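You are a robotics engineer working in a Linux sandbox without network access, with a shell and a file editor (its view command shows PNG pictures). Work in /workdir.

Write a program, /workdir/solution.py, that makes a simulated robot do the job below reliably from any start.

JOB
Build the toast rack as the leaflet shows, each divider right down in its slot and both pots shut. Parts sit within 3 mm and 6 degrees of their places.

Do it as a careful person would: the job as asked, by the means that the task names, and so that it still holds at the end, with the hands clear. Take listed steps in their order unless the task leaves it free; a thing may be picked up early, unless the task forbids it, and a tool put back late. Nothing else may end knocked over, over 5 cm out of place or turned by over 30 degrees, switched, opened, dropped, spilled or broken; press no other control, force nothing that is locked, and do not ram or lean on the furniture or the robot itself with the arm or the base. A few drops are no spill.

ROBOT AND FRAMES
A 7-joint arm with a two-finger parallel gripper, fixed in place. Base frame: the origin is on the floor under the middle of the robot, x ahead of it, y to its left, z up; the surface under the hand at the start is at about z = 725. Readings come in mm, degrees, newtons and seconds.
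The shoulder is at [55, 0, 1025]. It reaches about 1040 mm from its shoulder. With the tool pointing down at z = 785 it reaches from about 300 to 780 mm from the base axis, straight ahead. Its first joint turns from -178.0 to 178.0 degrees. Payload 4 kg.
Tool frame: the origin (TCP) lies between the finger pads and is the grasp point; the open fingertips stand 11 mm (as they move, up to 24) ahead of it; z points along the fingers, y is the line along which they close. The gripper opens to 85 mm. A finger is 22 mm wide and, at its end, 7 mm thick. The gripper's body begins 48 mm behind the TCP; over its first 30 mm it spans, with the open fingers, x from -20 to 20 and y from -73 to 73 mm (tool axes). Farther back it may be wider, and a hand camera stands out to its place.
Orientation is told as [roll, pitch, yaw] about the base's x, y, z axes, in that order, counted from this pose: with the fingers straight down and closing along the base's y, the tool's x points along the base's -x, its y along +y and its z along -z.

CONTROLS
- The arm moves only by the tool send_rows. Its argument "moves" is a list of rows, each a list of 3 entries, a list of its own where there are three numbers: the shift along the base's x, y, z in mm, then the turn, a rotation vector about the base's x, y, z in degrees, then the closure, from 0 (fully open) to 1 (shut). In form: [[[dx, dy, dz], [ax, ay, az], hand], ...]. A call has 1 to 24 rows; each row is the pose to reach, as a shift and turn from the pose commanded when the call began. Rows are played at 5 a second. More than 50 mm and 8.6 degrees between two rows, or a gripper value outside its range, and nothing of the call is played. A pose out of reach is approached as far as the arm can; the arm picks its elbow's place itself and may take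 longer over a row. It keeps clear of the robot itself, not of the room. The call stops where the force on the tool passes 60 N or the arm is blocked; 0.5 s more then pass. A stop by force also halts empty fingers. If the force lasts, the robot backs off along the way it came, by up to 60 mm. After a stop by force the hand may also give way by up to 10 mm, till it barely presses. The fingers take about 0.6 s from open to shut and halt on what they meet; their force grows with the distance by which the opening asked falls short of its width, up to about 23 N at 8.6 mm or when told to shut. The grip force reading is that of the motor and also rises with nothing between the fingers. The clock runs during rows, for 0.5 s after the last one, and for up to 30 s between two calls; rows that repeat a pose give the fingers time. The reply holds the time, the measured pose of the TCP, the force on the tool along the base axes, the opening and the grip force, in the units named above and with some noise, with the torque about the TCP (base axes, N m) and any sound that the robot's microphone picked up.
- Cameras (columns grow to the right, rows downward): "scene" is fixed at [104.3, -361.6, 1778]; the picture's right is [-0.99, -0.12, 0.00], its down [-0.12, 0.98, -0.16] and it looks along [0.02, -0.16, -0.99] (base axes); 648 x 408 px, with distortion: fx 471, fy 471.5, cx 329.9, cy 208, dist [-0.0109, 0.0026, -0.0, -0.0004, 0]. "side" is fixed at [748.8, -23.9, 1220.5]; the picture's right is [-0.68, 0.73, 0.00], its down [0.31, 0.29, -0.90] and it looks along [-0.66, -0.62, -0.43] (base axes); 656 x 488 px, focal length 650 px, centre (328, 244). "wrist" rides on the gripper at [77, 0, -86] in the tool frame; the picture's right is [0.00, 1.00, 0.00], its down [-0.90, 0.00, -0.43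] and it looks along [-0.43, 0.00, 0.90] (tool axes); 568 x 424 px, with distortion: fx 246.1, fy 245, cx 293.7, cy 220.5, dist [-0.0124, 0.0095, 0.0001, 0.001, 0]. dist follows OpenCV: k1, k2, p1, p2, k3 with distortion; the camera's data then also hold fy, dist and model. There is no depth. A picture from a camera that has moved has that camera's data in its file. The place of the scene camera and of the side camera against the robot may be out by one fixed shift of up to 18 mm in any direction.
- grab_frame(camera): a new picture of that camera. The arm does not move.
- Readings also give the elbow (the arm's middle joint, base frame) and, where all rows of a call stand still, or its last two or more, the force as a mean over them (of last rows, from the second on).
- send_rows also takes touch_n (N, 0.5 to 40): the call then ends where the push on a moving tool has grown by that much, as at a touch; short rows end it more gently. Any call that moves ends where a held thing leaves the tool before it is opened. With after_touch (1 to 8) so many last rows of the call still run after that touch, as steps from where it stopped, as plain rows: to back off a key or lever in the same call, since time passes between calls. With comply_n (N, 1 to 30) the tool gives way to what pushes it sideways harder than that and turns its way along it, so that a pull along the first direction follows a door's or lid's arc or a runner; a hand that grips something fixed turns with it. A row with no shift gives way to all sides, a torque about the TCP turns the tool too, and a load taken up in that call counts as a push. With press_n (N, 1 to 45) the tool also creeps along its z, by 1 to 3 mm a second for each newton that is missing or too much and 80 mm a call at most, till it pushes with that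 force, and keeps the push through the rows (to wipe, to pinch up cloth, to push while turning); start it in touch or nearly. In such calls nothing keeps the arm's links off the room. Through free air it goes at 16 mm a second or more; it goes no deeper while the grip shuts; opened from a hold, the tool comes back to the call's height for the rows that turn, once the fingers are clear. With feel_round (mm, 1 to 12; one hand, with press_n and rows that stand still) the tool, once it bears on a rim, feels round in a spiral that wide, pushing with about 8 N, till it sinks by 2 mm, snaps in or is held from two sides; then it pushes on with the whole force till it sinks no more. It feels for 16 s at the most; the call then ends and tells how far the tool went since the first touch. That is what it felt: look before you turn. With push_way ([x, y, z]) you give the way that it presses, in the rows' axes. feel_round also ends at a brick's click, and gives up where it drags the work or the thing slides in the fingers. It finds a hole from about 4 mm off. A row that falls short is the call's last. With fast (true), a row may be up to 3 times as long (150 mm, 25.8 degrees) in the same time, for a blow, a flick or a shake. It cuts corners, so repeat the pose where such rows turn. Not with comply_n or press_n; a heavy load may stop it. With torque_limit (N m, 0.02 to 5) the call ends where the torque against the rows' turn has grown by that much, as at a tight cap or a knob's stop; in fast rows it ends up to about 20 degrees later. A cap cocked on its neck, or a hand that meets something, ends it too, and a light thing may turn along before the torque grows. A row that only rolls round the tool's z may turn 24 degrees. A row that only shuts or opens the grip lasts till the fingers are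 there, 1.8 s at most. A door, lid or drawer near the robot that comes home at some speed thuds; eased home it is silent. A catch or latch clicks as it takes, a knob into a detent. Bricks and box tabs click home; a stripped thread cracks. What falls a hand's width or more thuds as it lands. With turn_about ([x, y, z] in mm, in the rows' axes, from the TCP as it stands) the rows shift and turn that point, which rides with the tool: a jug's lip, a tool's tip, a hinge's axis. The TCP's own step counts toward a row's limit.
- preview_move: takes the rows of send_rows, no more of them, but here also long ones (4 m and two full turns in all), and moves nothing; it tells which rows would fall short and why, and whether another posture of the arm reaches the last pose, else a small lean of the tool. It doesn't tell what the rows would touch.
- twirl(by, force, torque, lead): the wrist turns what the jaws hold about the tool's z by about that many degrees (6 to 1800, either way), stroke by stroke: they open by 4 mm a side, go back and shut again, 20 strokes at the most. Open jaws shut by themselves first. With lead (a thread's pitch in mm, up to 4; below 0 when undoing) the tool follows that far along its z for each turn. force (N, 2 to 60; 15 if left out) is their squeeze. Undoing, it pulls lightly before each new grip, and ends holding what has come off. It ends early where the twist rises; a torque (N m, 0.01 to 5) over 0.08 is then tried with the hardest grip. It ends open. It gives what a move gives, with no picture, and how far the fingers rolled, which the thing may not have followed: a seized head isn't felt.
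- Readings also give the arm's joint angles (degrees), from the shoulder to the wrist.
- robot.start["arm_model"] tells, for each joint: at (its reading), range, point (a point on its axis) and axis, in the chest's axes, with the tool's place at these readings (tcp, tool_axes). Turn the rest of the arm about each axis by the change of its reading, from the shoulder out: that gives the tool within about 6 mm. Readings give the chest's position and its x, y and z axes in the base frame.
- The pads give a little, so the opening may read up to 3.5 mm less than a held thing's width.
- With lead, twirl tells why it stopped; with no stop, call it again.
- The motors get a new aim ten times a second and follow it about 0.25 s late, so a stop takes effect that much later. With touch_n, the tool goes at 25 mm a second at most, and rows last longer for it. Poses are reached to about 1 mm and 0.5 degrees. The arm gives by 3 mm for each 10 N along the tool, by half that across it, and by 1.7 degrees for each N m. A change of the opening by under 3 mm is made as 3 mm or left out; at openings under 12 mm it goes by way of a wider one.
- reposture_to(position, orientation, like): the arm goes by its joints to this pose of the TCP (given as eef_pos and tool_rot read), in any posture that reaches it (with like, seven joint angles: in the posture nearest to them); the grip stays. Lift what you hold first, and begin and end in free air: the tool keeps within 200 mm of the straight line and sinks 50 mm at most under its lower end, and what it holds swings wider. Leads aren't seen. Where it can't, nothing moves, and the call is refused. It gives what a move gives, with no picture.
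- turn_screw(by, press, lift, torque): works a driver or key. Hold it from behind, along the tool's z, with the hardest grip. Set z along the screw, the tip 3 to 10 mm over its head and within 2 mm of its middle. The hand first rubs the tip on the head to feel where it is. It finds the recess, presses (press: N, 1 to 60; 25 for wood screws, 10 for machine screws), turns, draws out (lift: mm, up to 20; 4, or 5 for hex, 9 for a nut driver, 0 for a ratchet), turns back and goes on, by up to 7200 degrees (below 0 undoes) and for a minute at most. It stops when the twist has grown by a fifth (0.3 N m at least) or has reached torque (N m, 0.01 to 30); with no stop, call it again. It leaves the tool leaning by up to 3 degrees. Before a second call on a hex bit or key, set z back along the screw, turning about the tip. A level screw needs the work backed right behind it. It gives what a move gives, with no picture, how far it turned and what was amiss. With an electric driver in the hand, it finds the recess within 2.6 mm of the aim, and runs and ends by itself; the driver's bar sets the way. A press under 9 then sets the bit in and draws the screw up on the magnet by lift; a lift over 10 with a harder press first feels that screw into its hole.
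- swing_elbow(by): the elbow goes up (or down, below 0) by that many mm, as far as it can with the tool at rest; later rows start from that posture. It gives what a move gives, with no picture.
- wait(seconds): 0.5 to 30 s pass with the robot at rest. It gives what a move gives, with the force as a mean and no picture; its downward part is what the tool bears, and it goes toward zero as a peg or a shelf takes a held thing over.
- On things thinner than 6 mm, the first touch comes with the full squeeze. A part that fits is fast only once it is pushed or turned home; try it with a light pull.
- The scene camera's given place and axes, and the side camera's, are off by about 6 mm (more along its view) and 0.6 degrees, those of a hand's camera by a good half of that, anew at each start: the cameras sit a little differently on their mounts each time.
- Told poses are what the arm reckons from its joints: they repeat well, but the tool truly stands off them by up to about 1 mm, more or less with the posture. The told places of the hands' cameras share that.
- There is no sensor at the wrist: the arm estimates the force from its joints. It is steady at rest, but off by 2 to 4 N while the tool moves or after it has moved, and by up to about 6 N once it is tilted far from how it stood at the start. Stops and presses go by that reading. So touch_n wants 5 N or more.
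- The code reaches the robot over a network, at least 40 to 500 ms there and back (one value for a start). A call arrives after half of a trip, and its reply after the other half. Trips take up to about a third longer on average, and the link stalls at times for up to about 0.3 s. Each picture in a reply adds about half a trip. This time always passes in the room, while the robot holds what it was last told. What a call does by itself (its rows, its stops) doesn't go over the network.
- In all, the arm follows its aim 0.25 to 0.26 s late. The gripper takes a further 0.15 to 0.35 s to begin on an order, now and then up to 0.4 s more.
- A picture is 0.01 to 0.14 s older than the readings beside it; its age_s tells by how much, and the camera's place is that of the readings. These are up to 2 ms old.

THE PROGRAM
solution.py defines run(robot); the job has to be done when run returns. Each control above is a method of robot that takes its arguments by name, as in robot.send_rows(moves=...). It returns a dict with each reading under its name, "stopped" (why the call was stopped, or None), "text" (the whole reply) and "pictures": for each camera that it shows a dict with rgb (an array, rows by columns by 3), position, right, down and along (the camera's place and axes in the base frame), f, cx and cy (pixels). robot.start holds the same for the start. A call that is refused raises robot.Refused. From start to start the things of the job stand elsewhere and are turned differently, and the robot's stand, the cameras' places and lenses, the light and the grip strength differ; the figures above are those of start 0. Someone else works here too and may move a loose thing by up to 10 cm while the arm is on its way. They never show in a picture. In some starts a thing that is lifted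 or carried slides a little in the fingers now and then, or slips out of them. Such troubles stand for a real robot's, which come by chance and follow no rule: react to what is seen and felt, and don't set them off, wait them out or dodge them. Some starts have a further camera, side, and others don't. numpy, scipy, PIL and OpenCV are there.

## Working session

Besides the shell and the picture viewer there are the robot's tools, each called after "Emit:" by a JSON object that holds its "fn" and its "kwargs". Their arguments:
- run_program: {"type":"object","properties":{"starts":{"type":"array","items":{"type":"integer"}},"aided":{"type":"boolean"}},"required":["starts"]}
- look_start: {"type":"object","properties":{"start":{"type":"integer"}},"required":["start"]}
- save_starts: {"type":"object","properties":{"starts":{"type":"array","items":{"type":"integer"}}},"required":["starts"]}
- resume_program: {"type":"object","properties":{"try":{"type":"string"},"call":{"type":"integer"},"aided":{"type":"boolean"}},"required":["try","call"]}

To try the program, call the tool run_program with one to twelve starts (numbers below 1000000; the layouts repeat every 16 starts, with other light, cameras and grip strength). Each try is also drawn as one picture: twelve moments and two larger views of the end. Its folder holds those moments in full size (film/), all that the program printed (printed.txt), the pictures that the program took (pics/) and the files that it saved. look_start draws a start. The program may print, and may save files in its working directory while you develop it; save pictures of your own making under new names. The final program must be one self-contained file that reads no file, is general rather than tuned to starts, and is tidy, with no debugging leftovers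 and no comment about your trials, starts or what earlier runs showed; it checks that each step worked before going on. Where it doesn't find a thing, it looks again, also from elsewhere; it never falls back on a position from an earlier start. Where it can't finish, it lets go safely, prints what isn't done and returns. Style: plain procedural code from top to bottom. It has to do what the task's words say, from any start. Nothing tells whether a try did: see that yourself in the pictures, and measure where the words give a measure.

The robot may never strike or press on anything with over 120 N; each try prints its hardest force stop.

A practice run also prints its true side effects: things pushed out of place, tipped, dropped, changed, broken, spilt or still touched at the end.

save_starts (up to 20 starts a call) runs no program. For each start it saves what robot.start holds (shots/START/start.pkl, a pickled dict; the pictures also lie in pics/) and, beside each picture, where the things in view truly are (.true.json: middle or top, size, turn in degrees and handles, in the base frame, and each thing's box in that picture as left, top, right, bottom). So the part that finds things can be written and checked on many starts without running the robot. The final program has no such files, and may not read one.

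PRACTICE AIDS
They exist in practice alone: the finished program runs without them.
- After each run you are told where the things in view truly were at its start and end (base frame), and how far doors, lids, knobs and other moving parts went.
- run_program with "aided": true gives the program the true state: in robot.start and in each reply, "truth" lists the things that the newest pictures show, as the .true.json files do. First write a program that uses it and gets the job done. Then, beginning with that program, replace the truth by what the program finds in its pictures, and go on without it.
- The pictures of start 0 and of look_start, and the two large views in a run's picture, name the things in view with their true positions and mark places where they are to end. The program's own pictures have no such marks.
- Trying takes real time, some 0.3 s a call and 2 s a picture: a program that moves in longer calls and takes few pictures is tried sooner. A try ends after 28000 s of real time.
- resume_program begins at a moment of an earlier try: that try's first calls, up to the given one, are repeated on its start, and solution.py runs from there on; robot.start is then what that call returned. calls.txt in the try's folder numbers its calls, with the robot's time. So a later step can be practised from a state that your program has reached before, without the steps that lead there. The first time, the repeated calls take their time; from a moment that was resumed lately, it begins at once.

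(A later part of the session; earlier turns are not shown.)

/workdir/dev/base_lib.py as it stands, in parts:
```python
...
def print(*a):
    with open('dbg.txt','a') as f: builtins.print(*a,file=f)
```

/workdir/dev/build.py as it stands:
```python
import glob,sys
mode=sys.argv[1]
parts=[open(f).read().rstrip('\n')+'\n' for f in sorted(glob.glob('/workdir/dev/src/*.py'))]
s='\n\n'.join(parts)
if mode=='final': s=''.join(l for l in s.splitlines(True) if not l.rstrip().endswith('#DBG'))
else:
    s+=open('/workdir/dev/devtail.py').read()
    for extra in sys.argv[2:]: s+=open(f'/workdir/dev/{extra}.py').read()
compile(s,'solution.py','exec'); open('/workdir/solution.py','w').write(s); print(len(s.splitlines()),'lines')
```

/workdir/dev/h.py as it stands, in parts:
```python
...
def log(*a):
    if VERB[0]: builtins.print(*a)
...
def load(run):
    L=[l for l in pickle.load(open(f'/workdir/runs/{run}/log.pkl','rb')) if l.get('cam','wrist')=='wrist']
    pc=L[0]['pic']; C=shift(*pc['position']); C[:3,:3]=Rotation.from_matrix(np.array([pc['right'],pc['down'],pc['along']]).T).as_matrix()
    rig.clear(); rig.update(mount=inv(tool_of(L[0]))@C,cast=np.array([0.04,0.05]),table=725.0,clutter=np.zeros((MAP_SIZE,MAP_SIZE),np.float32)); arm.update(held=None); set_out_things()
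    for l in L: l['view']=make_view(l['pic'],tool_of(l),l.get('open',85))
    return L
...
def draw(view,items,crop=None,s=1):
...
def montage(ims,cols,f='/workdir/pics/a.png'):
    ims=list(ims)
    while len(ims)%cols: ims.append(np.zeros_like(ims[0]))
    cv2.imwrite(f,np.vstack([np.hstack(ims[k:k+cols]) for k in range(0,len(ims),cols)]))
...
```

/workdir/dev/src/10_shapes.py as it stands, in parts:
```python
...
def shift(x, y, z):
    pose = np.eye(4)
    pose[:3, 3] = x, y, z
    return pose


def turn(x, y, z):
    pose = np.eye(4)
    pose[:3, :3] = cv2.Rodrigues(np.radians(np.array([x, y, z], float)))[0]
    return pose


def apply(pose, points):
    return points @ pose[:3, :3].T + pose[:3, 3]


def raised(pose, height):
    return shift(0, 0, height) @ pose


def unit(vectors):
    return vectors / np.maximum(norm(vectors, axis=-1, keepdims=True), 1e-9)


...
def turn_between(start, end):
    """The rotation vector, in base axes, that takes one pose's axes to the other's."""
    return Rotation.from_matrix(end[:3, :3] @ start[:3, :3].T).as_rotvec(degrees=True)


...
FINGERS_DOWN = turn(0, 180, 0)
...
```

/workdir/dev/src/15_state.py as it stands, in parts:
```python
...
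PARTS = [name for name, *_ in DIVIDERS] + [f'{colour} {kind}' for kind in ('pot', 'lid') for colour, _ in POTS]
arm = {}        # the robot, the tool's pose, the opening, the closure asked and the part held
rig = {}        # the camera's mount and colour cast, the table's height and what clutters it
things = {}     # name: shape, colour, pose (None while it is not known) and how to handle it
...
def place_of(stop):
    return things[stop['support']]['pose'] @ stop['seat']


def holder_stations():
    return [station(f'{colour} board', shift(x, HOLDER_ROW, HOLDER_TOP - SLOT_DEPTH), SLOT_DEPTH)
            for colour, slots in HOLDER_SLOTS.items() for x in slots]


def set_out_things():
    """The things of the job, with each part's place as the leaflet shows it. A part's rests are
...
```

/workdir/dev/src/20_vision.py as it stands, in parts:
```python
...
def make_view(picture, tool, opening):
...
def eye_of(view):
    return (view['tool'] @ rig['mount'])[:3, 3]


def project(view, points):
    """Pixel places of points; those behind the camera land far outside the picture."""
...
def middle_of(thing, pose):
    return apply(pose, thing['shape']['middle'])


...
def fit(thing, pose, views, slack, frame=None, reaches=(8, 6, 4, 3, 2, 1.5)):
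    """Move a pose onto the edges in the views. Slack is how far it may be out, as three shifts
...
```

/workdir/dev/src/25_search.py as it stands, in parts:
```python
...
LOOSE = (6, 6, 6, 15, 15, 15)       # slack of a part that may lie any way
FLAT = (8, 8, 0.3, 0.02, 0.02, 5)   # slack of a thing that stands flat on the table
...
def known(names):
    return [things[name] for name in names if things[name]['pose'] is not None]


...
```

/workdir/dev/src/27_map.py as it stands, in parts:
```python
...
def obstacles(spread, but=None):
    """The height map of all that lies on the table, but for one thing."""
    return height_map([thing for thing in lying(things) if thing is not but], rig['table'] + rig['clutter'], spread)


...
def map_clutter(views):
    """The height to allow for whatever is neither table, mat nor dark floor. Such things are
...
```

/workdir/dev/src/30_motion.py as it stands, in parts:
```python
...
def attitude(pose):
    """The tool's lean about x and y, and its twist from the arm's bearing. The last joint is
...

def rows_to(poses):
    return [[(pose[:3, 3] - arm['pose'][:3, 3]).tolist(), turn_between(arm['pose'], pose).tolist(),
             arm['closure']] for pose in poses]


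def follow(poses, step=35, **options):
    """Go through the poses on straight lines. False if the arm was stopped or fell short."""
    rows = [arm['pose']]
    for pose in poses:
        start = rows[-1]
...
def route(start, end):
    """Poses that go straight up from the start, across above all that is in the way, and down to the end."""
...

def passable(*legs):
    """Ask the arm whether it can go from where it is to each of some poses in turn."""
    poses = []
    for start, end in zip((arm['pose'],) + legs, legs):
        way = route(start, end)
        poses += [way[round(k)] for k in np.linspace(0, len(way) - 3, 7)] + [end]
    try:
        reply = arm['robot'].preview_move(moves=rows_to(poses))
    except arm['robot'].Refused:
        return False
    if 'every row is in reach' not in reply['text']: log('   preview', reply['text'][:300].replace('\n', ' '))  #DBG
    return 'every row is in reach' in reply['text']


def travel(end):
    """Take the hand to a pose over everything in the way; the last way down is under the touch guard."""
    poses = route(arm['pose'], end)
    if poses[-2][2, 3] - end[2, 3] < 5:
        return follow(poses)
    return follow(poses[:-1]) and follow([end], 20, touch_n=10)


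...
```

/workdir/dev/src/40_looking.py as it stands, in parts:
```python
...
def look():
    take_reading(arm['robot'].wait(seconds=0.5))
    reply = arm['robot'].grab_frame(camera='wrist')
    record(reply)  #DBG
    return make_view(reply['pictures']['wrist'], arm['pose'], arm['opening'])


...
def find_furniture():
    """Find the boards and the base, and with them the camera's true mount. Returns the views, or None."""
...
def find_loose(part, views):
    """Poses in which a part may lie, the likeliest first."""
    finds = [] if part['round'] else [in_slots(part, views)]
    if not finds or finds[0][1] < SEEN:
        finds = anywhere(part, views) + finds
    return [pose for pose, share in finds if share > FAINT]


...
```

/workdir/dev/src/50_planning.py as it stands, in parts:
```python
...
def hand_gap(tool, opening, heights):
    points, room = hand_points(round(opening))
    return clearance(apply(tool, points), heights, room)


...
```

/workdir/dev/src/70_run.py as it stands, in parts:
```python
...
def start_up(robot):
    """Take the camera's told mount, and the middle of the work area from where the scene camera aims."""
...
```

```bash
cd /workdir; cut -c1-210 runs/011_start7/dbg.txt | sed -n '1,60p'; tail -16 runs/011_start7/dbg.txt | cut -c1-200; tail -1 runs/011_start3/dbg.txt
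```

```text
[5] flat pink board [ 285.1 -571.2  724.4] 0.6638285276680146 4
[5] flat purple board [-271.4 -523.7  724.6] 0.5565219801995579 2
[5] calibration [ 0.3  0.6 -0.9  0.  -0.  -0.1  1.2  0.8  0.7  0.1 -0.1  0.1] 723.5174844961812
[5] flat base [   9.3 -524.3  722.9] 0.7330794551663983 2
[8] calibration [-3.   2.3  2.2  0.  -0.   0.  -1.1  2.9 -0.4 -0.1  0.1  0. ] 725.0656238077285
[8] found handle <[-0.1  0.4 -1.3] t1:0>
[8] found left tall divider <[0.  0.9 0.3] t1:0>
[8] found right tall divider <[ 0.1  0.4 -0.5] t0:0>
[8] found left medium divider <[0.  0.1 0.1] t1:0>
[8]    search right medium divider [ 424.7 -654.8  784.1] [ 513.6 -682.7  749.2] [-1.   0.1  0. ] 0.2815882984948861
[8]    search right medium divider [ 431.7 -591.8  749.1] [ 479.  -675.3  787.6] [ 0.1 -1.   0.2] 0.15648836324569887
[8]    search right medium divider [ 473.7 -360.8  777.1] [ 536.7 -326.9  752. ] [-1.  -0.1  0. ] 0.19002535388836106
[8] found right medium divider <[ 0.2 -0.1  0.3] t0:0>
[8] found left low divider <[-0.3  0.3  0.4] t0:0>
[8] found right low divider <[-0.2  0.6 -0.7] t0:0>
[8]    search yellow pot [-198.3 -416.8  763.1] [-199.8 -408.9  748.6] [-0.   0.1  1. ] 0.6198532287394065
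[8]    search yellow pot [ 214.7 -360.8  742.1] [ 221.3 -353.2  745.7] [-0.1  0.1 -1. ] 0.5594258016149954
[8] found yellow pot <[ 1.2  0.1 -2.4] t6:0>
[8]    search red pot [ 228.7 -479.8  756.1] [ 228.8 -477.9  750.7] [-0. -0.  1.] 0.6806618090822215
[8]    search red pot [-366.3 -374.8  749.1] [-375.3 -367.   752.2] [ 0.1 -0.4 -0.9] 0.4525704253088076
[8] found red pot <[ 0.8  0.1 -0.3] t0:0>
[8]    search yellow lid [ 214.7 -360.8  742.1] [ 218.9 -352.3  737.7] [-0. -0.  1.] 0.8278648588144286
[8] found yellow lid <[-0.1 -0.3  0.7] t0:0>
[8]    search red lid [-366.3 -374.8  749.1] [-374.2 -371.1  742.4] [-0.   0.3  0.9] 0.7898355796470464
[8] found red lid <[-0.2 -0.1  0.4] t19:20>
[8] -- handle True
[8]    grasps handle False 44 [0.5 0.6 0.6 0.7]
[8]    preview would fall short: row 7, 8 (row 7: joint 7 at its end (1 is at the shoulder); short by 18.0 mm and 102.0 degrees; another posture of the arm reaches the last pose)
[8]    preview would fall short: row 7, 8 (row 7: joint 7 at its end (1 is at the shoulder); short by 16.0 mm and 101.0 degrees; another posture of the arm reaches the last pose)
[8]    preview would fall short: row 7, 8 (row 7: joint 7 at its end (1 is at the shoulder); short by 19.0 mm and 102.0 degrees; another posture of the arm reaches the last pose)
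[8]    preview would fall short: row 7, 8 (row 7: joint 7 at its end (1 is at the shoulder); short by 17.0 mm and 101.0 degrees; another posture of the arm reaches the last pose)
[8]    grasp 0.7 25 [ -0.7   1.2 305.8] 77.4
[9]    confirm handle [-0.7  0.7  0.3] [-0.2 -0.7 -0. ] 0.4 <[-0.1  0.1 -0.9] t1:0>
[9]    gripped 57.1 57.4 [-0.3 -0.5  0.5]
[9]    place 0.0 base [ 0.  36.5  8.5] [0. 0. 1.] [  0.    0.  211.5]
[10]    grip 0.61 0.67 26 33 [-0.2 -0.2  0.3] [ 0.3 -0.9  0.4] | [-0.4 -0.1  1.4] [ 0.5 -1.1 -0.1] <[ 0.2  0.3 -0.3] t1:1> <[ 0.1  0.5 -1.3] t1:1>
[10]    confirm base [-0.5 -0.  -0.1] [ 0.  -0.  -0.1] 0.88 <[-0.5 -0.1 -0. ] t0:0>
[11]    grip 0.65 0.65 32 29 [-0.2 -0.2  0.3] [-0.3  0.3 -0.4] | [-0.8 -0.1  1.3] [-0.1  0.5 -0.7] <[-0.2  1.4 -2.2] t0:1> <[-0.5  1.8 -3.2] t0:1>
[11]    confirm base [-0.2 -0.1 -0.1] [ 0.  -0.   0.1] 0.88 <[-0.7  0.  -0.1] t0:0>
[11]    lowered -1.2 [0.2 0. ] 57.1
[12]    confirm handle [-1.6  0.8  0.7] [ 1.4  0.4 -0. ] 0.64 <[-0.7  0.5  0.3] t1:0>
[12] -- left tall divider True
[12]    grasps left tall divider False 44 [1.  1.  1.3 1.4]
[12]    grasp 1.0 7 [  0.    8.4 253.6] 77.4
[13]    confirm left tall divider [ 2.1  0.5 -0.3] [0.4 0.9 0.2] 0.63 <[-1.4  0.3 -0. ] t1:0>
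[13]    gripped 57.1 57.4 [-0.   0.   0.5]
[13]    preview would fall short: row 6, 7 (row 6: joint 6, 7 at its end (1 is at the shoulder); short by 1.0 mm and 18.0 degrees; another posture of the arm reaches the last pose)
[13]    preview would fall short: row 6, 7 (row 6: joint 6, 7 at its end (1 is at the shoulder); short by 1.0 mm and 18.0 degrees; another posture of the arm reaches the last pose)
[13]    place 9.1 purple board [ 0.  70.  11.5] [0. 0. 1.] [  1.   -7.9 125.7]
[14]    grip 0.59 0.61 21 22 [-0.4  0.1  0.2] [-0.3  0.5  0.1] | [-0.8  0.2  0.7] [-0.1  0.9  0.3] <[1.2 0.2 0.7] t1:2> <[1.4 0.3 0.3] t1:2>
[14]    confirm purple board [-1.3 -0.8  0.1] [ 0.  -0.  -0.1] 0.87 <[0.2 0.2 0. ] t0:0>
[15]    grip 0.52 0.55 14 16 [-0.2  0.1  0.2] [ 0.1  0.2 -0.1] | [-1.   0.2  1.3] [ 0.3  0.9 -0.1] <[ 1.4  0.7 -0. ] t0:1> <[ 1.9  0.9 -0.9] t1:1>
[15]    confirm purple board [ 0.2  0.1 -0.1] [-0.   0.  -0.1] 0.8 <[ 0.  0. -0.] t0:0>
[16]    grip 0.55 0.55 16 16 [-0.  0.  0.] [ 0.1 -0.   0.1] | [-0.1  0.1  0.1] [0.2 0.1 0.3] <[ 1.8  0.3 -0.4] t0:0> <[ 1.8  0.3 -0.4] t0:0>
[16]    confirm purple board [0.1 0.1 0. ] [-0.   0.   0.1] 0.81 <[-0.  -0.1  0. ] t0:0>
[17]    grip 0.56 0.56 17 17 [-0.  0.  0.] [0.  0.1 0.1] | [ 0.2  0.1 -0.3] [ 0.2 -0.1  0.3] <[ 1.9  0.8 -0.4] t0:0> <[ 1.7  0.8 -0.1] t0:0>
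[17]    confirm purple board [-0.4 -0.2 -0. ] [0. 0. 0.] 0.82 <[0.3 0.1 0. ] t0:0>
[17]    halt 176.8 t: 176.8 [ 0.5 -0.1 10.6] [-1.3, 1.0, 1.3] 
[17]    lowered 9.1 [ 0.5 -0.1] 57.1
[17]    place 0.9 base [-25.   36.5   8.5] [0. 0. 1.] [-8.1 -4.9 33.5]
[90]    halt 835.7 t: 835.7 [-0.9 -0.5  4.4] [-0.2, 1.2, 1.3] 
[90]    lowered 2.9 [-0.9 -0.5] 15.8
[91]    confirm red lid [0.  0.2 2.2] [-0.1 -0.6  0. ] 0.73 <[0.9 0.6 1.1] t1:0>
[94]    confirm base [ 0.2 -1.7 -0.1] [-0.  -0.  -0.1] 0.72 <[-0.2 -0.5 -0.1] t0:0>
[94]    confirm handle [ 0.7 -0.8 -0.4] [-0.9 -0.2 -0.6] 0.6 <[-0.6 -0.2 -0.1] t1:0>
[94]    confirm left tall divider [-0.4  1.7  0.1] [ 0.6 -0.9 -0.3] 0.71 <[ 0.9  0.6 -0.1] t1:0>
[94]    confirm right tall divider [ 0.1  2.8 -0. ] [ 0.4 -1.2  0. ] 0.77 <[ 0.9  1.5 -0.4] t2:0>
[94]    confirm left medium divider [-0.9  1.9 -0.7] [ 1.5 -1.  -0. ] 0.75 <[ 1.3  0.3 -0. ] t2:0>
[94]    confirm right medium divider [ 1.3  0.5 -0.1] [-1.1 -1.3 -0.1] 0.81 <[0.4 0.4 0.4] t1:0>
[94]    confirm left low divider [-0.3  0.9  0.5] [ 0.6 -0.5 -0.3] 0.59 <[ 0.8  0.1 -0.2] t1:0>
[94]    confirm right low divider [ 1.  -0.1  0.1] [-1.5 -0.9  0.1] 0.82 <[ 0.1 -0.6 -0.7] t1:0>
[94]    confirm yellow pot [-0.1 -0.3  0.1] [-0.1  0.1  0.1] 0.73 <[-0.7  0.2 -0.5] t1:0>
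[94]    confirm red pot [0.7 0.4 0.1] [ 0.5  0.2 -0.1] 0.66 <[ 0.6 -1.3 -1.1] t2:0>
[94]    confirm yellow lid [0.4 0.3 0.5] [-0.2 -0.1  0. ] 0.63 <[-0.1  0.3  1.3] t0:0>
[94]    confirm red lid [-0.9  0.5  0.2] [ 0.2 -0.3 -0. ] 0.66 <[ 0.3 -0.2  1.3] t1:0>
[94] real 712 cpu 63
[132] real 904 cpu 94
```

View /workdir/runs/011_start3/film.png

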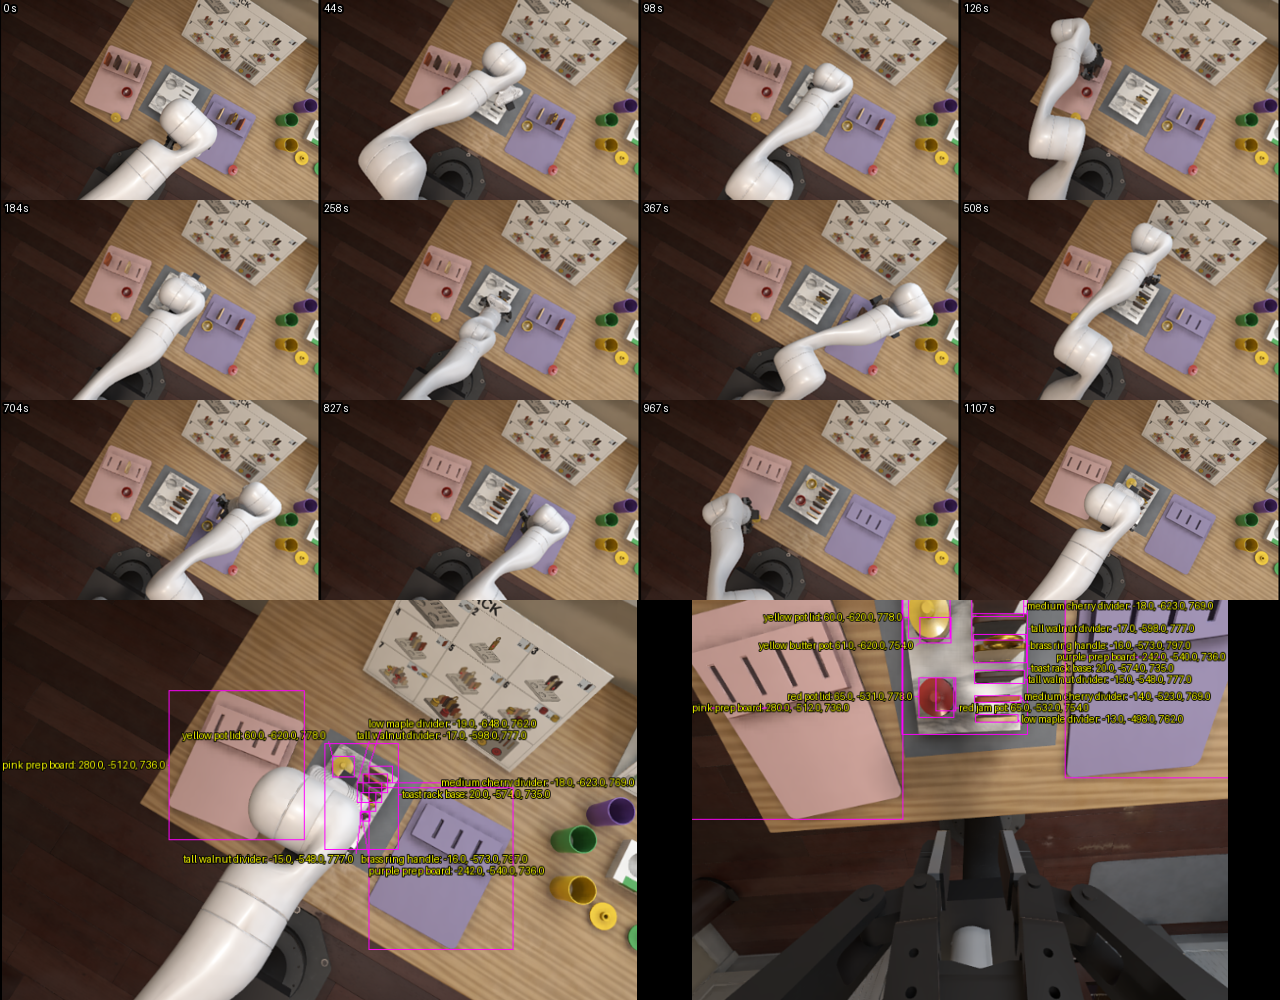

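```bash
cd /workdir && grep -E "^\[[0-9]+\] (--|   (lowered|abandon|inspect|unwound|place|grasp |search))" runs/011_start3/dbg.txt | cut -c1-150 | sed -n '8,200p' | awk '{$1=$1};1' | head -90
cat >> dev/h.py <<'E'
def load2(run):
    D=pickle.load(open(f'/workdir/runs/{run}/log.pkl','rb')); L=D['log']; set_out_things(); rig['clutter']=D['clutter'].astype(np.float32)
    return L
def at(L,i,state=None):
    l=L[i]; s=L[i if state is None else state]
    rig.update(s['rig'])
    for n,(p,ih,d) in s['things'].items(): things[n].update(pose=p,in_hand=ih,done=d)
    arm.update(held=things[s['held']] if s['held'] else None,pose=l['tool'],opening=l['open'])
    return view_of(l)
def view_of(l):
    return make_view(dict(l['pic'],rgb=cv2.imdecode(l['pic']['rgb'],1)),l['tool'],l['open'])
E
cat > dev/t11.py <<'E'
from h import *
L=load2('011_start7'); ims=[]
idx=[i for i,l in enumerate(L) if l['held'] and L[i-1]['held']==l['held'] and not L[i+1]['held']]
print(idx,[L[i]['held'] for i in idx])
for i in [idx[k] for k in (0,2,3,5,7,9)]:
    v=at(L,i); t=arm['held']; p=v['tool']@t['in_hand']
    ims.append(draw(v,[(t,p),(things['base'],things['base']['pose'])],(middle_of(t,p),560),3))
montage(ims,3)
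E
cd dev; python t11.py
```

```text
[8] grasp 0.6 25 [ -0.4 0.7 296.9] 77.4
[9] place 0.0 base [ 0. 36.5 8.5] [0. 0. 1.] [ -0. -0. 184.8]
[11] lowered -2.2 [-0.3 0.4] 57.1
[12] -- left tall divider True
[12] grasp 0.1 7 [ -0.7 6.5 262.4] 77.4
[13] place 0.1 base [-25. 36.5 8.5] [0. 0. 1.] [ 8. -0.3 184.6]
[15] lowered -0.3 [0. 0.6] 57.1
[16] -- right tall divider True
[16] grasp 1.6 9 [ 1.3 -7.5 253.5] 77.4
[17] place 1.6 base [25. 36.5 8.5] [0. 0. 1.] [ -7.9 0.2 185. ]
[19] lowered -1.0 [0.2 0.4] 57.1
[20] -- right tall divider False
[23] inspect right tall divider [ -15. -550.7 776.1] [-0. 0.1 1. ] 0.65 <[-0. -2.7 -0.9] t5:0>
[23] grasp 3.0 28 [-28.6 1. 184.4] 77.4
[24] place 0.6 base [25. 36.5 8.5] [0. 0. 1.] [-23.8 0.9 185. ]
[27] place 11.3 purple board [ 0. 70. 11.5] [0. 0. 1.] [ -0.1 38.2 117.4]
[30] lowered -1.6 [-0.3 -0.2] 57.1
[30] -- right tall divider False
[33] inspect right tall divider [-235.2 -608.5 783.2] [-0.2 -0. 1. ] 0.19 <[-22.2 0.5 7.2] t12:48>
[39] search left low divider [ 261.3 -362.1 741.7] [ 254.5 -364.2 756.7] [ 0.2 -0.1 1. ] 0.4740235643975192
[39] search left low divider [-326.7 -691.1 769.7] [-348.3 -705.7 754.5] [ 0.9 -0.2 -0.3] 0.257485776449089
[39] search left low divider [-193.7 -607.1 762.7] [-194.5 -613.6 772.9] [0.5 0.3 0.8] 0.2830130075832839
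[39] search left low divider [-186.7 -369.1 748.7] [-190.4 -378.1 768. ] [-0.9 0. 0.3] 0.4138474114353039
[39] search right tall divider [-200.7 -614.1 769.7] [-211.9 -610.8 774.5] [0.7 0. 0.7] 0.6032439222266418
[39] search right tall divider [ 429.3 -621.1 783.7] [ 467.5 -553.2 748.3] [-1. 0. -0.] 0.4478317731196915
[39] search right tall divider [ 429.3 -544.1 776.7] [ 511.6 -516.4 750.6] [-0.9 -0.3 -0.4] 0.2766302464056688
[39] search right tall divider [ 429.3 -411.1 776.7] [ 494. -472.5 749.9] [-0.2 -1. 0.1] 0.3395748531524659
[42] inspect right tall divider [-212. -608.1 775.4] [ 0.7 -0. 0.7] 0.72 <[ 1. 0.9 -0.6] t48:48>
[42] grasp 5.2 22 [ 2.3 24.1 115.7] 77.4
[43] place 5.1 base [25. 36.5 8.5] [0. 0. 1.] [-23.8 0.9 4.9]
[46] lowered -1.4 [-0.6 -0.8] 57.1
[47] -- left medium divider True
[47] grasp 5.7 26 [ -0.2 8.8 119.9] 77.4
[48] place 5.1 base [-50. 36.5 8.5] [0. 0. 1.] [ 8.1 -0.4 4.2]
[50] place 11.3 pink board [72. 70. 11.5] [0. 0. 1.] [ 6.3 -48. 81.9]
[54] lowered 0.2 [-0. -0.3] 57.1
[54] -- left medium divider False
[57] inspect left medium divider [ 218.1 -591.5 772.4] [ 0. -0. 1.] 0.8 <[-0.9 0.5 0.4] t0:0>
[57] grasp 0.7 24 [ -0.6 8.1 261.9] 77.4
[58] place 0.1 base [-50. 36.5 8.5] [0. 0. 1.] [ 8.1 -0.4 184.4]
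[60] lowered -0.4 [-0.1 0.7] 57.1
[61] -- right medium divider True
[61] grasp 1.8 28 [-3.6 22.8 70.1] 77.4
[62] place 0.6 base [50. 36.5 8.5] [0. 0. 1.] [-23.8 0.9 185.2]
[64] place 10.7 purple board [48. 70. 11.5] [0. 0. 1.] [ -0.9 29.5 119.7]
[66] lowered 8.2 [0.8 0.4] 57.1
[66] place 1.7 base [50. 36.5 8.5] [0. 0. 1.] [-24.5 0.2 184.7]
[68] place 2.8 base [50. 36.5 8.5] [0. 0. 1.] [ 2.6 -0.3 185.4]
[70] place 4.4 base [50. 36.5 8.5] [0. 0. 1.] [-7. 0.6 5.5]
[72] lowered -0.6 [-0.1 -0.3] 57.1
[73] -- left low divider False
[76] inspect left low divider [ 260.6 -362.1 754.1] [ 1. 0.2 -0.2] 0.34 <[ -5.4 222.9 -10.9] t100:0>
[85] inspect left low divider [-192.5 -608.6 765. ] [-0. -0. 1.] 0.8 <[0.5 0.4 0. ] t2:0>
[85] grasp 0.7 24 [ 1.4 -9.1 113. ] 77.4
[86] place 0.1 base [-75. 36.5 8.5] [0. 0. 1.] [ 8.1 -0.5 184.1]
[89] lowered -0.4 [-0.1 0.3] 57.1
[90] -- right low divider True
[90] grasp 1.1 27 [ 2.8 -15.8 258.7] 77.4
[91] place 0.3 base [75. 36.5 8.5] [0. 0. 1.] [-15.8 0.5 185.6]
[93] lowered -1.4 [-0.1 0.1] 57.1
[94] -- yellow pot False
[97] inspect yellow pot [-169.4 -535.8 750.7] [-0. -0. 1.] 0.78 <[ 0.6 0.2 -0.3] t0:0>
[97] grasp 0.0 6 [ 0. -0.4 175.8] 66
[98] place 0.0 base [-45. -42.2 11. ] [0. 0. 1.] [ 0.2 -0.1 252. ]
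[101] lowered 3.6 [-1.9 0. ] 46.1
[102] -- red pot False
[105] inspect red pot [ 213.7 -487.9 750.4] [-0. -0. 1.] 0.74 <[-0.3 0.1 -0.6] t0:0>
[105] grasp 0.0 6 [ 0. -0. 186.8] 66
[106] place 0.0 base [ 45. -42.2 11. ] [0. 0. 1.] [ 0.2 -0.2 252.2]
[108] lowered 0.4 [-0.2 -0.6] 45.6
[109] -- red pot False
[112] inspect red pot [ 64.7 -531.3 753. ] [-0. -0. 1.] 0.71 <[-0.3 0.7 -1. ] t3:0>
[112] -- yellow lid False
[115] inspect yellow lid [ 201.5 -362.5 743.6] [-0.1 0.4 0.9] 0.82 <[-0.5 0.5 0.6] t22:22>
[115] grasp 0.2 3 [-12.1 -2.2 167.8] 36
[116] place 0.1 yellow pot [ 0. 0. 29.5] [0. 0. 1.] [ 8.1 1.9 192. ]
[118] lowered 0.2 [ 0. -1.] 16.0
[119] -- red lid False
[122] inspect red lid [-365.5 -425. 743.3] [-0.3 0. 0.9] 0.76 <[-0.5 1. 1.3] t19:18>
[122] grasp 0.1 5 [ -0.2 -8.9 134.2] 36
[123] place 0.1 red pot [ 0. 0. 29.5] [0. 0. 1.] [ -4.6 5.5 123.6]
[125] lowered 2.8 [ 0.4 -0.2] 16.0
[126] -- red lid False
[129] inspect red lid [ 65. -530.4 778.9] [0. 0. 1.] 0.79 <[-0. 0.6 0.9] t0:0>
[11, 20, 24, 34, 41, 45, 49, 54, 61, 68, 75, 82, 90] ['handle', 'left tall divider', 'right tall divider', 'left medium divider', 'left medium divider', 'right medium divider', 'left low divider', 'right low divider', 'yellow pot', 'red pot', 'yellow lid', 'yellow lid', 'red lid']
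```

View /workdir/pics/a.png

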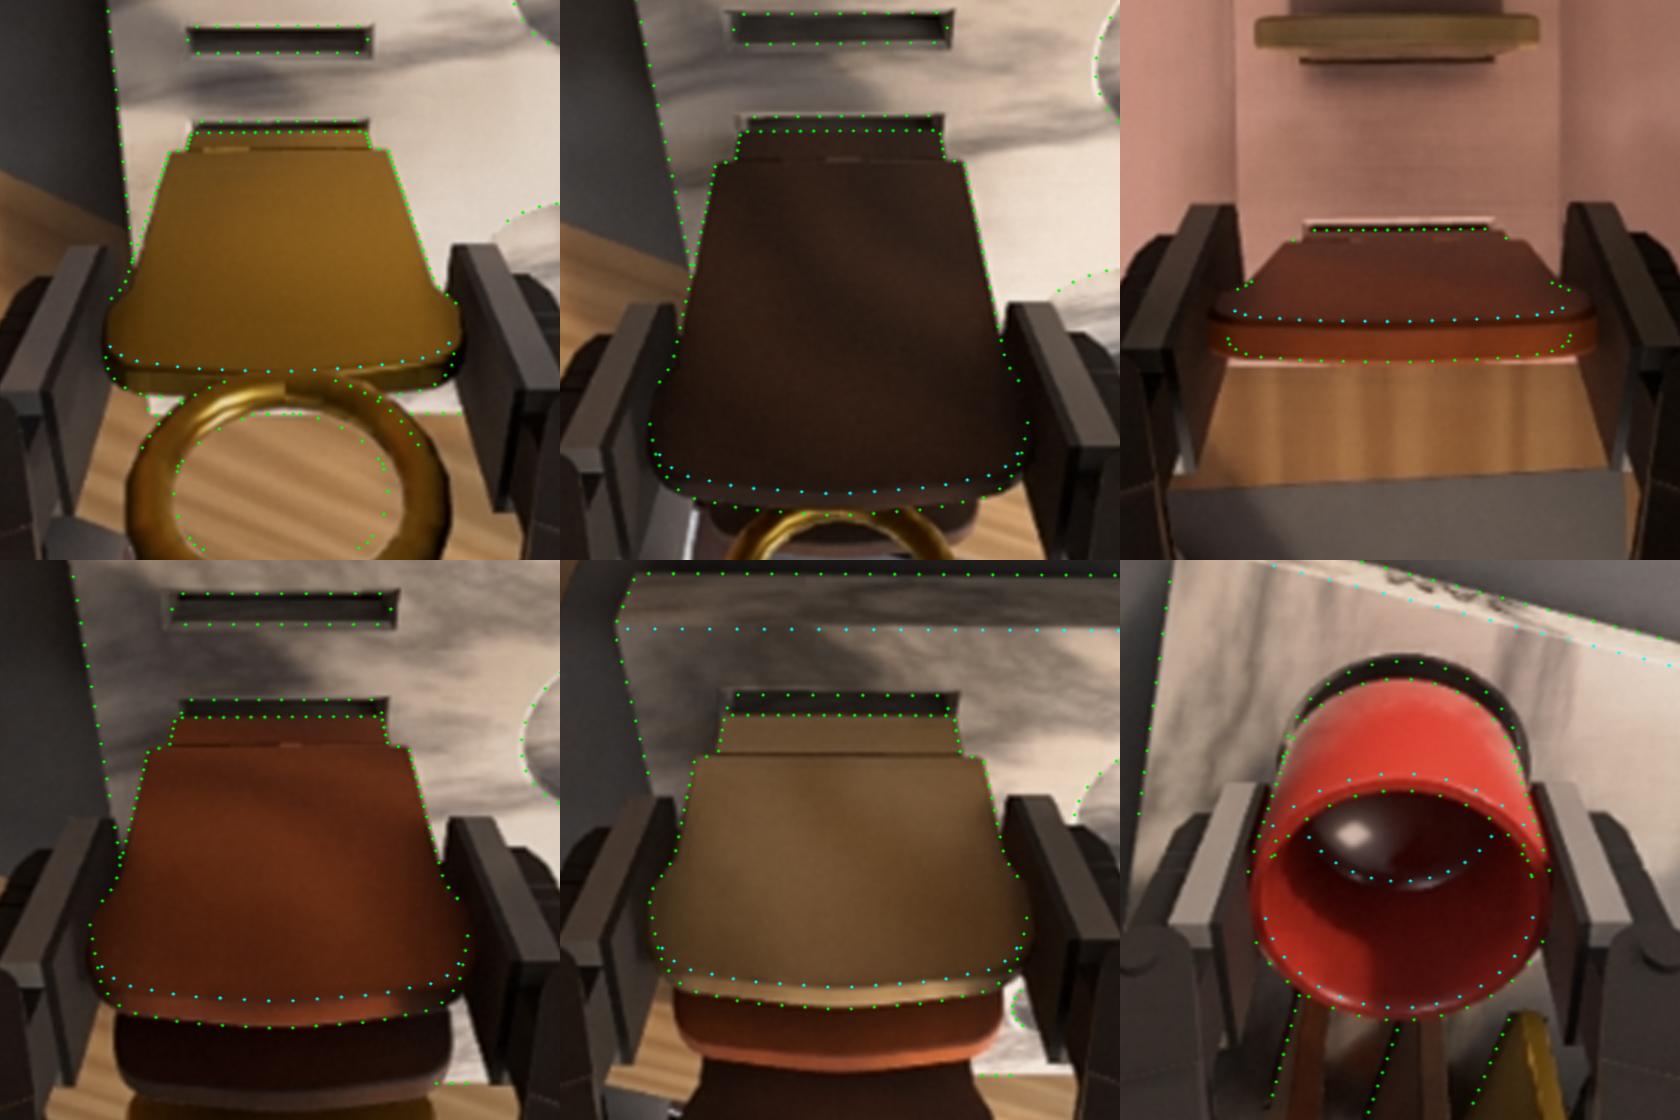

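```bash
cd /workdir/dev && cat > x_face.py <<'E'
def _run(robot):
    start_up(robot); views=find_furniture()
    for n in PARTS: things[n]['pose']=(find_loose(things[n],views)+[None])[0]
    rig['clutter']=map_clutter(views)
    b=things['base']['pose'][:3,3]
    order=sorted(known(PARTS[1:7]),key=lambda t:norm(t['pose'][:3,3]-b))
    pk=[t for t in order if 'tall' in t['name']][0]; pu=[t for t in order if 'low' in t['name']][0]
    for t in (pk,pu,things['red lid'],things['red pot']):
        c=middle_of(t,t['pose']); n=t['pose'][:3,0]*np.sign((b-c)@t['pose'][:3,0]) if not t['round'] else unit(-c*[1,1,0]+[55,0,0])
        h=np.degrees(np.arctan2(n[1],n[0]))
        for side,lean in ((0,40),(-20,45),(20,45)):
            T=turn(0,0,h+side)@turn(0,lean,0)@turn(0,0,180)@FINGERS_DOWN; C=T@rig['mount']; ray=C[:3,:3]@unit(np.array([0,-0.15,1]))
            T=shift(*(c-ray*150-C[:3,3]))@T; T=raised(T,max(0,-hand_gap(T,85,obstacles(7))+3))
            if passable(T): log(t['name'],travel(T)); look()
E
python - <<'E'
p='src/30_motion.py'; s=open(p).read()
s=s.replace('''def rows_to(poses):
    return [[(pose[:3, 3] - arm['pose'][:3, 3]).tolist(), turn_between(arm['pose'], pose).tolist(),
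             arm['closure']] for pose in poses]
''','''def rows_to(poses):
    """Rows for the arm; turns go on beyond half a circle rather than jump to the other side."""
    rows, last = [], np.zeros(3)
    for pose in poses:
        short = turn_between(arm['pose'], pose)
        last = min(short, short - 360 * unit(short), key=lambda way: norm(way - last))
        rows.append([(pose[:3, 3] - arm['pose'][:3, 3]).tolist(), last.tolist(), arm['closure']])
    return rows
''')
a=s.index('def passable'); b=s.index('def travel')
s=s[:a]+'''def passable(end):
    """Ask the arm whether it can follow the route to a pose."""
    way = route(arm['pose'], end)
    way = [way[round(k)] for k in np.linspace(0, len(way) - 3, min(len(way) // 2, 20))] + [end]
    try:
        reply = arm['robot'].preview_move(moves=rows_to(way))
    except arm['robot'].Refused:
        return False
    if 'every row is in reach' not in reply['text']: log('   preview', attitude(arm['pose']), attitude(end), reply['text'][:200].replace('\\n', ' '))  #DBG
    return 'every row is in reach' in reply['text']


'''+s[b:]
open(p,'w').write(s)
E
python build.py dev x_face
```

```text
1417 lines
```

Emit:
{"fn": "run_program", "kwargs": {"starts": [7], "aided": true}}

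```text
start 7: the program ran to its end; ended at 216 s after 92 calls; force stops 0; side effects: none; picture: runs/012_start7/film.png
truly, at the start (base frame, mm): toast rack base middle [10.0, -520.0, 735.0], turned -60.0 degrees; brass ring handle middle [-260.0, -589.0, 800.0], turned -173.0 degrees; tall walnut divider middle [305.0, -639.0, 780.0], turned 178.0 degrees; tall walnut divider middle [209.0, -635.0, 780.0], turned 178.0 degrees; medium cherry divider middle [353.0, -641.0, 772.0], turned 178.0 degrees; medium cherry divider middle [-308.0, -595.0, 772.0], turned -173.0 degrees; low maple divider middle [257.0, -637.0, 765.0], turned 178.0 degrees; low maple divider middle [-213.0, -583.0, 765.0], turned -173.0 degrees; yellow butter pot middle [-201.0, -409.0, 751.0], turned -137.0 degrees; yellow pot lid middle [219.0, -352.0, 737.0], turned 173.0 degrees; red jam pot middle [228.0, -478.0, 751.0], turned -141.0 degrees; red pot lid middle [-374.0, -371.0, 742.0], turned 32.0 degrees; pink prep board middle [284.0, -568.0, 736.0], turned 178.0 degrees
truly, at the end (base frame, mm): toast rack base middle [10.0, -520.0, 735.0], turned -60.0 degrees; brass ring handle middle [-260.0, -589.0, 800.0], turned -173.0 degrees; tall walnut divider middle [305.0, -639.0, 780.0], turned 178.0 degrees; tall walnut divider middle [209.0, -635.0, 780.0], turned 178.0 degrees; medium cherry divider middle [353.0, -641.0, 772.0], turned 178.0 degrees; medium cherry divider middle [-308.0, -595.0, 772.0], turned -173.0 degrees; low maple divider middle [257.0, -637.0, 765.0], turned 178.0 degrees; low maple divider middle [-213.0, -583.0, 765.0], turned -173.0 degrees; yellow butter pot middle [-201.0, -409.0, 751.0], turned -137.0 degrees; yellow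 pot lid middle [219.0, -352.0, 737.0], turned 173.0 degrees; red jam pot middle [228.0, -478.0, 751.0], turned -141.0 degrees; red pot lid middle [-374.0, -371.0, 742.0], turned 32.0 degrees; pink prep board middle [284.0, -568.0, 736.0], turned 178.0 degrees
```

```bash
cd /workdir/dev && tail -14 ../runs/012_start7/dbg.txt | cut -c1-200; cat > t12.py <<'E'
from h import *
L=load2('012_start7'); ims=[]; at(L,len(L)-1); V=[view_of(l) for l in L]
b=things['base']['pose'][:3,3]; order=sorted(known(PARTS[1:7]),key=lambda t:norm(t['pose'][:3,3]-b))
pk=[t for t in order if 'tall' in t['name']][0]; pu=[t for t in order if 'low' in t['name']][0]
S=7
for t,vs in ((pk,V[9:12]),(pu,V[12:15])):
    stop=min(holder_stations(),key=lambda s:norm(place_of(s)[:3,3]-t['pose'][:3,3])); bd=things[stop['support']]
    bd['pose']=fit(bd,bd['pose'],vs,FLAT); P=fit(t,place_of(stop),vs,(1,1,.01,1,1,1)); print(inv(place_of(stop))@P)
    for v in vs[:2]:
        sg=np.sign((inv(P)@np.r_[eye_of(v),1])[0])
        y,z=np.meshgrid(np.arange(-33*S,33*S)/S,np.arange(95*S,-2*S,-1)/S); pts=apply(P,np.stack([y*0+sg*2.4,y,z],-1))
        im=cv2.remap(v['picture']['rgb'][:,:,::-1],project(v,pts).astype(np.float32),None,cv2.INTER_CUBIC); im=np.ascontiguousarray((255*(im/255)**.7).astype(np.uint8))
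        for e in t['shape']['edges'][:,0]:
            if e[0]>2.9: cv2.circle(im,(int(round((e[1]+33)*S)),int(round((95-e[2])*S))),1,(0,255,0),-1)
        ims.append(im)
ims2=[]
for t,vs in ((things['red lid'],V[15:18]),(things['red pot'],V[18:21])):
    P=fit(t,t['pose'],vs,LOOSE)
    for v in vs[:2]: ims2.append(draw(v,[(t,P)],(middle_of(t,P),462),5))
cv2.imwrite('../pics/a.png',np.vstack([np.hstack(ims),np.hstack(ims2)]))
E
python t12.py
```

```text
[8]    search red lid [-366.6 -374.6  749.9] [-373.9 -370.6  744.5] [-0.1  0.3  0.9] 0.7963536155829479
[8] left tall divider True
[9] left tall divider True
[10] left tall divider True
[11] right low divider True
[12] right low divider True
[13] right low divider True
[14] red lid True
[15] red lid True
[16] red lid True
[17] red pot True
[18] red pot True
[19] red pot True
[20] real 135 cpu 25
[[ 1.   -0.   -0.01  1.26]
 [ 0.    1.   -0.   -0.18]
 [ 0.01  0.    1.    0.  ]
 [ 0.    0.    0.    1.  ]]
[[ 1.   -0.01 -0.   -1.27]
 [ 0.01  1.    0.   -0.5 ]
 [ 0.   -0.    1.    0.  ]
 [ 0.    0.    0.    1.  ]]
```

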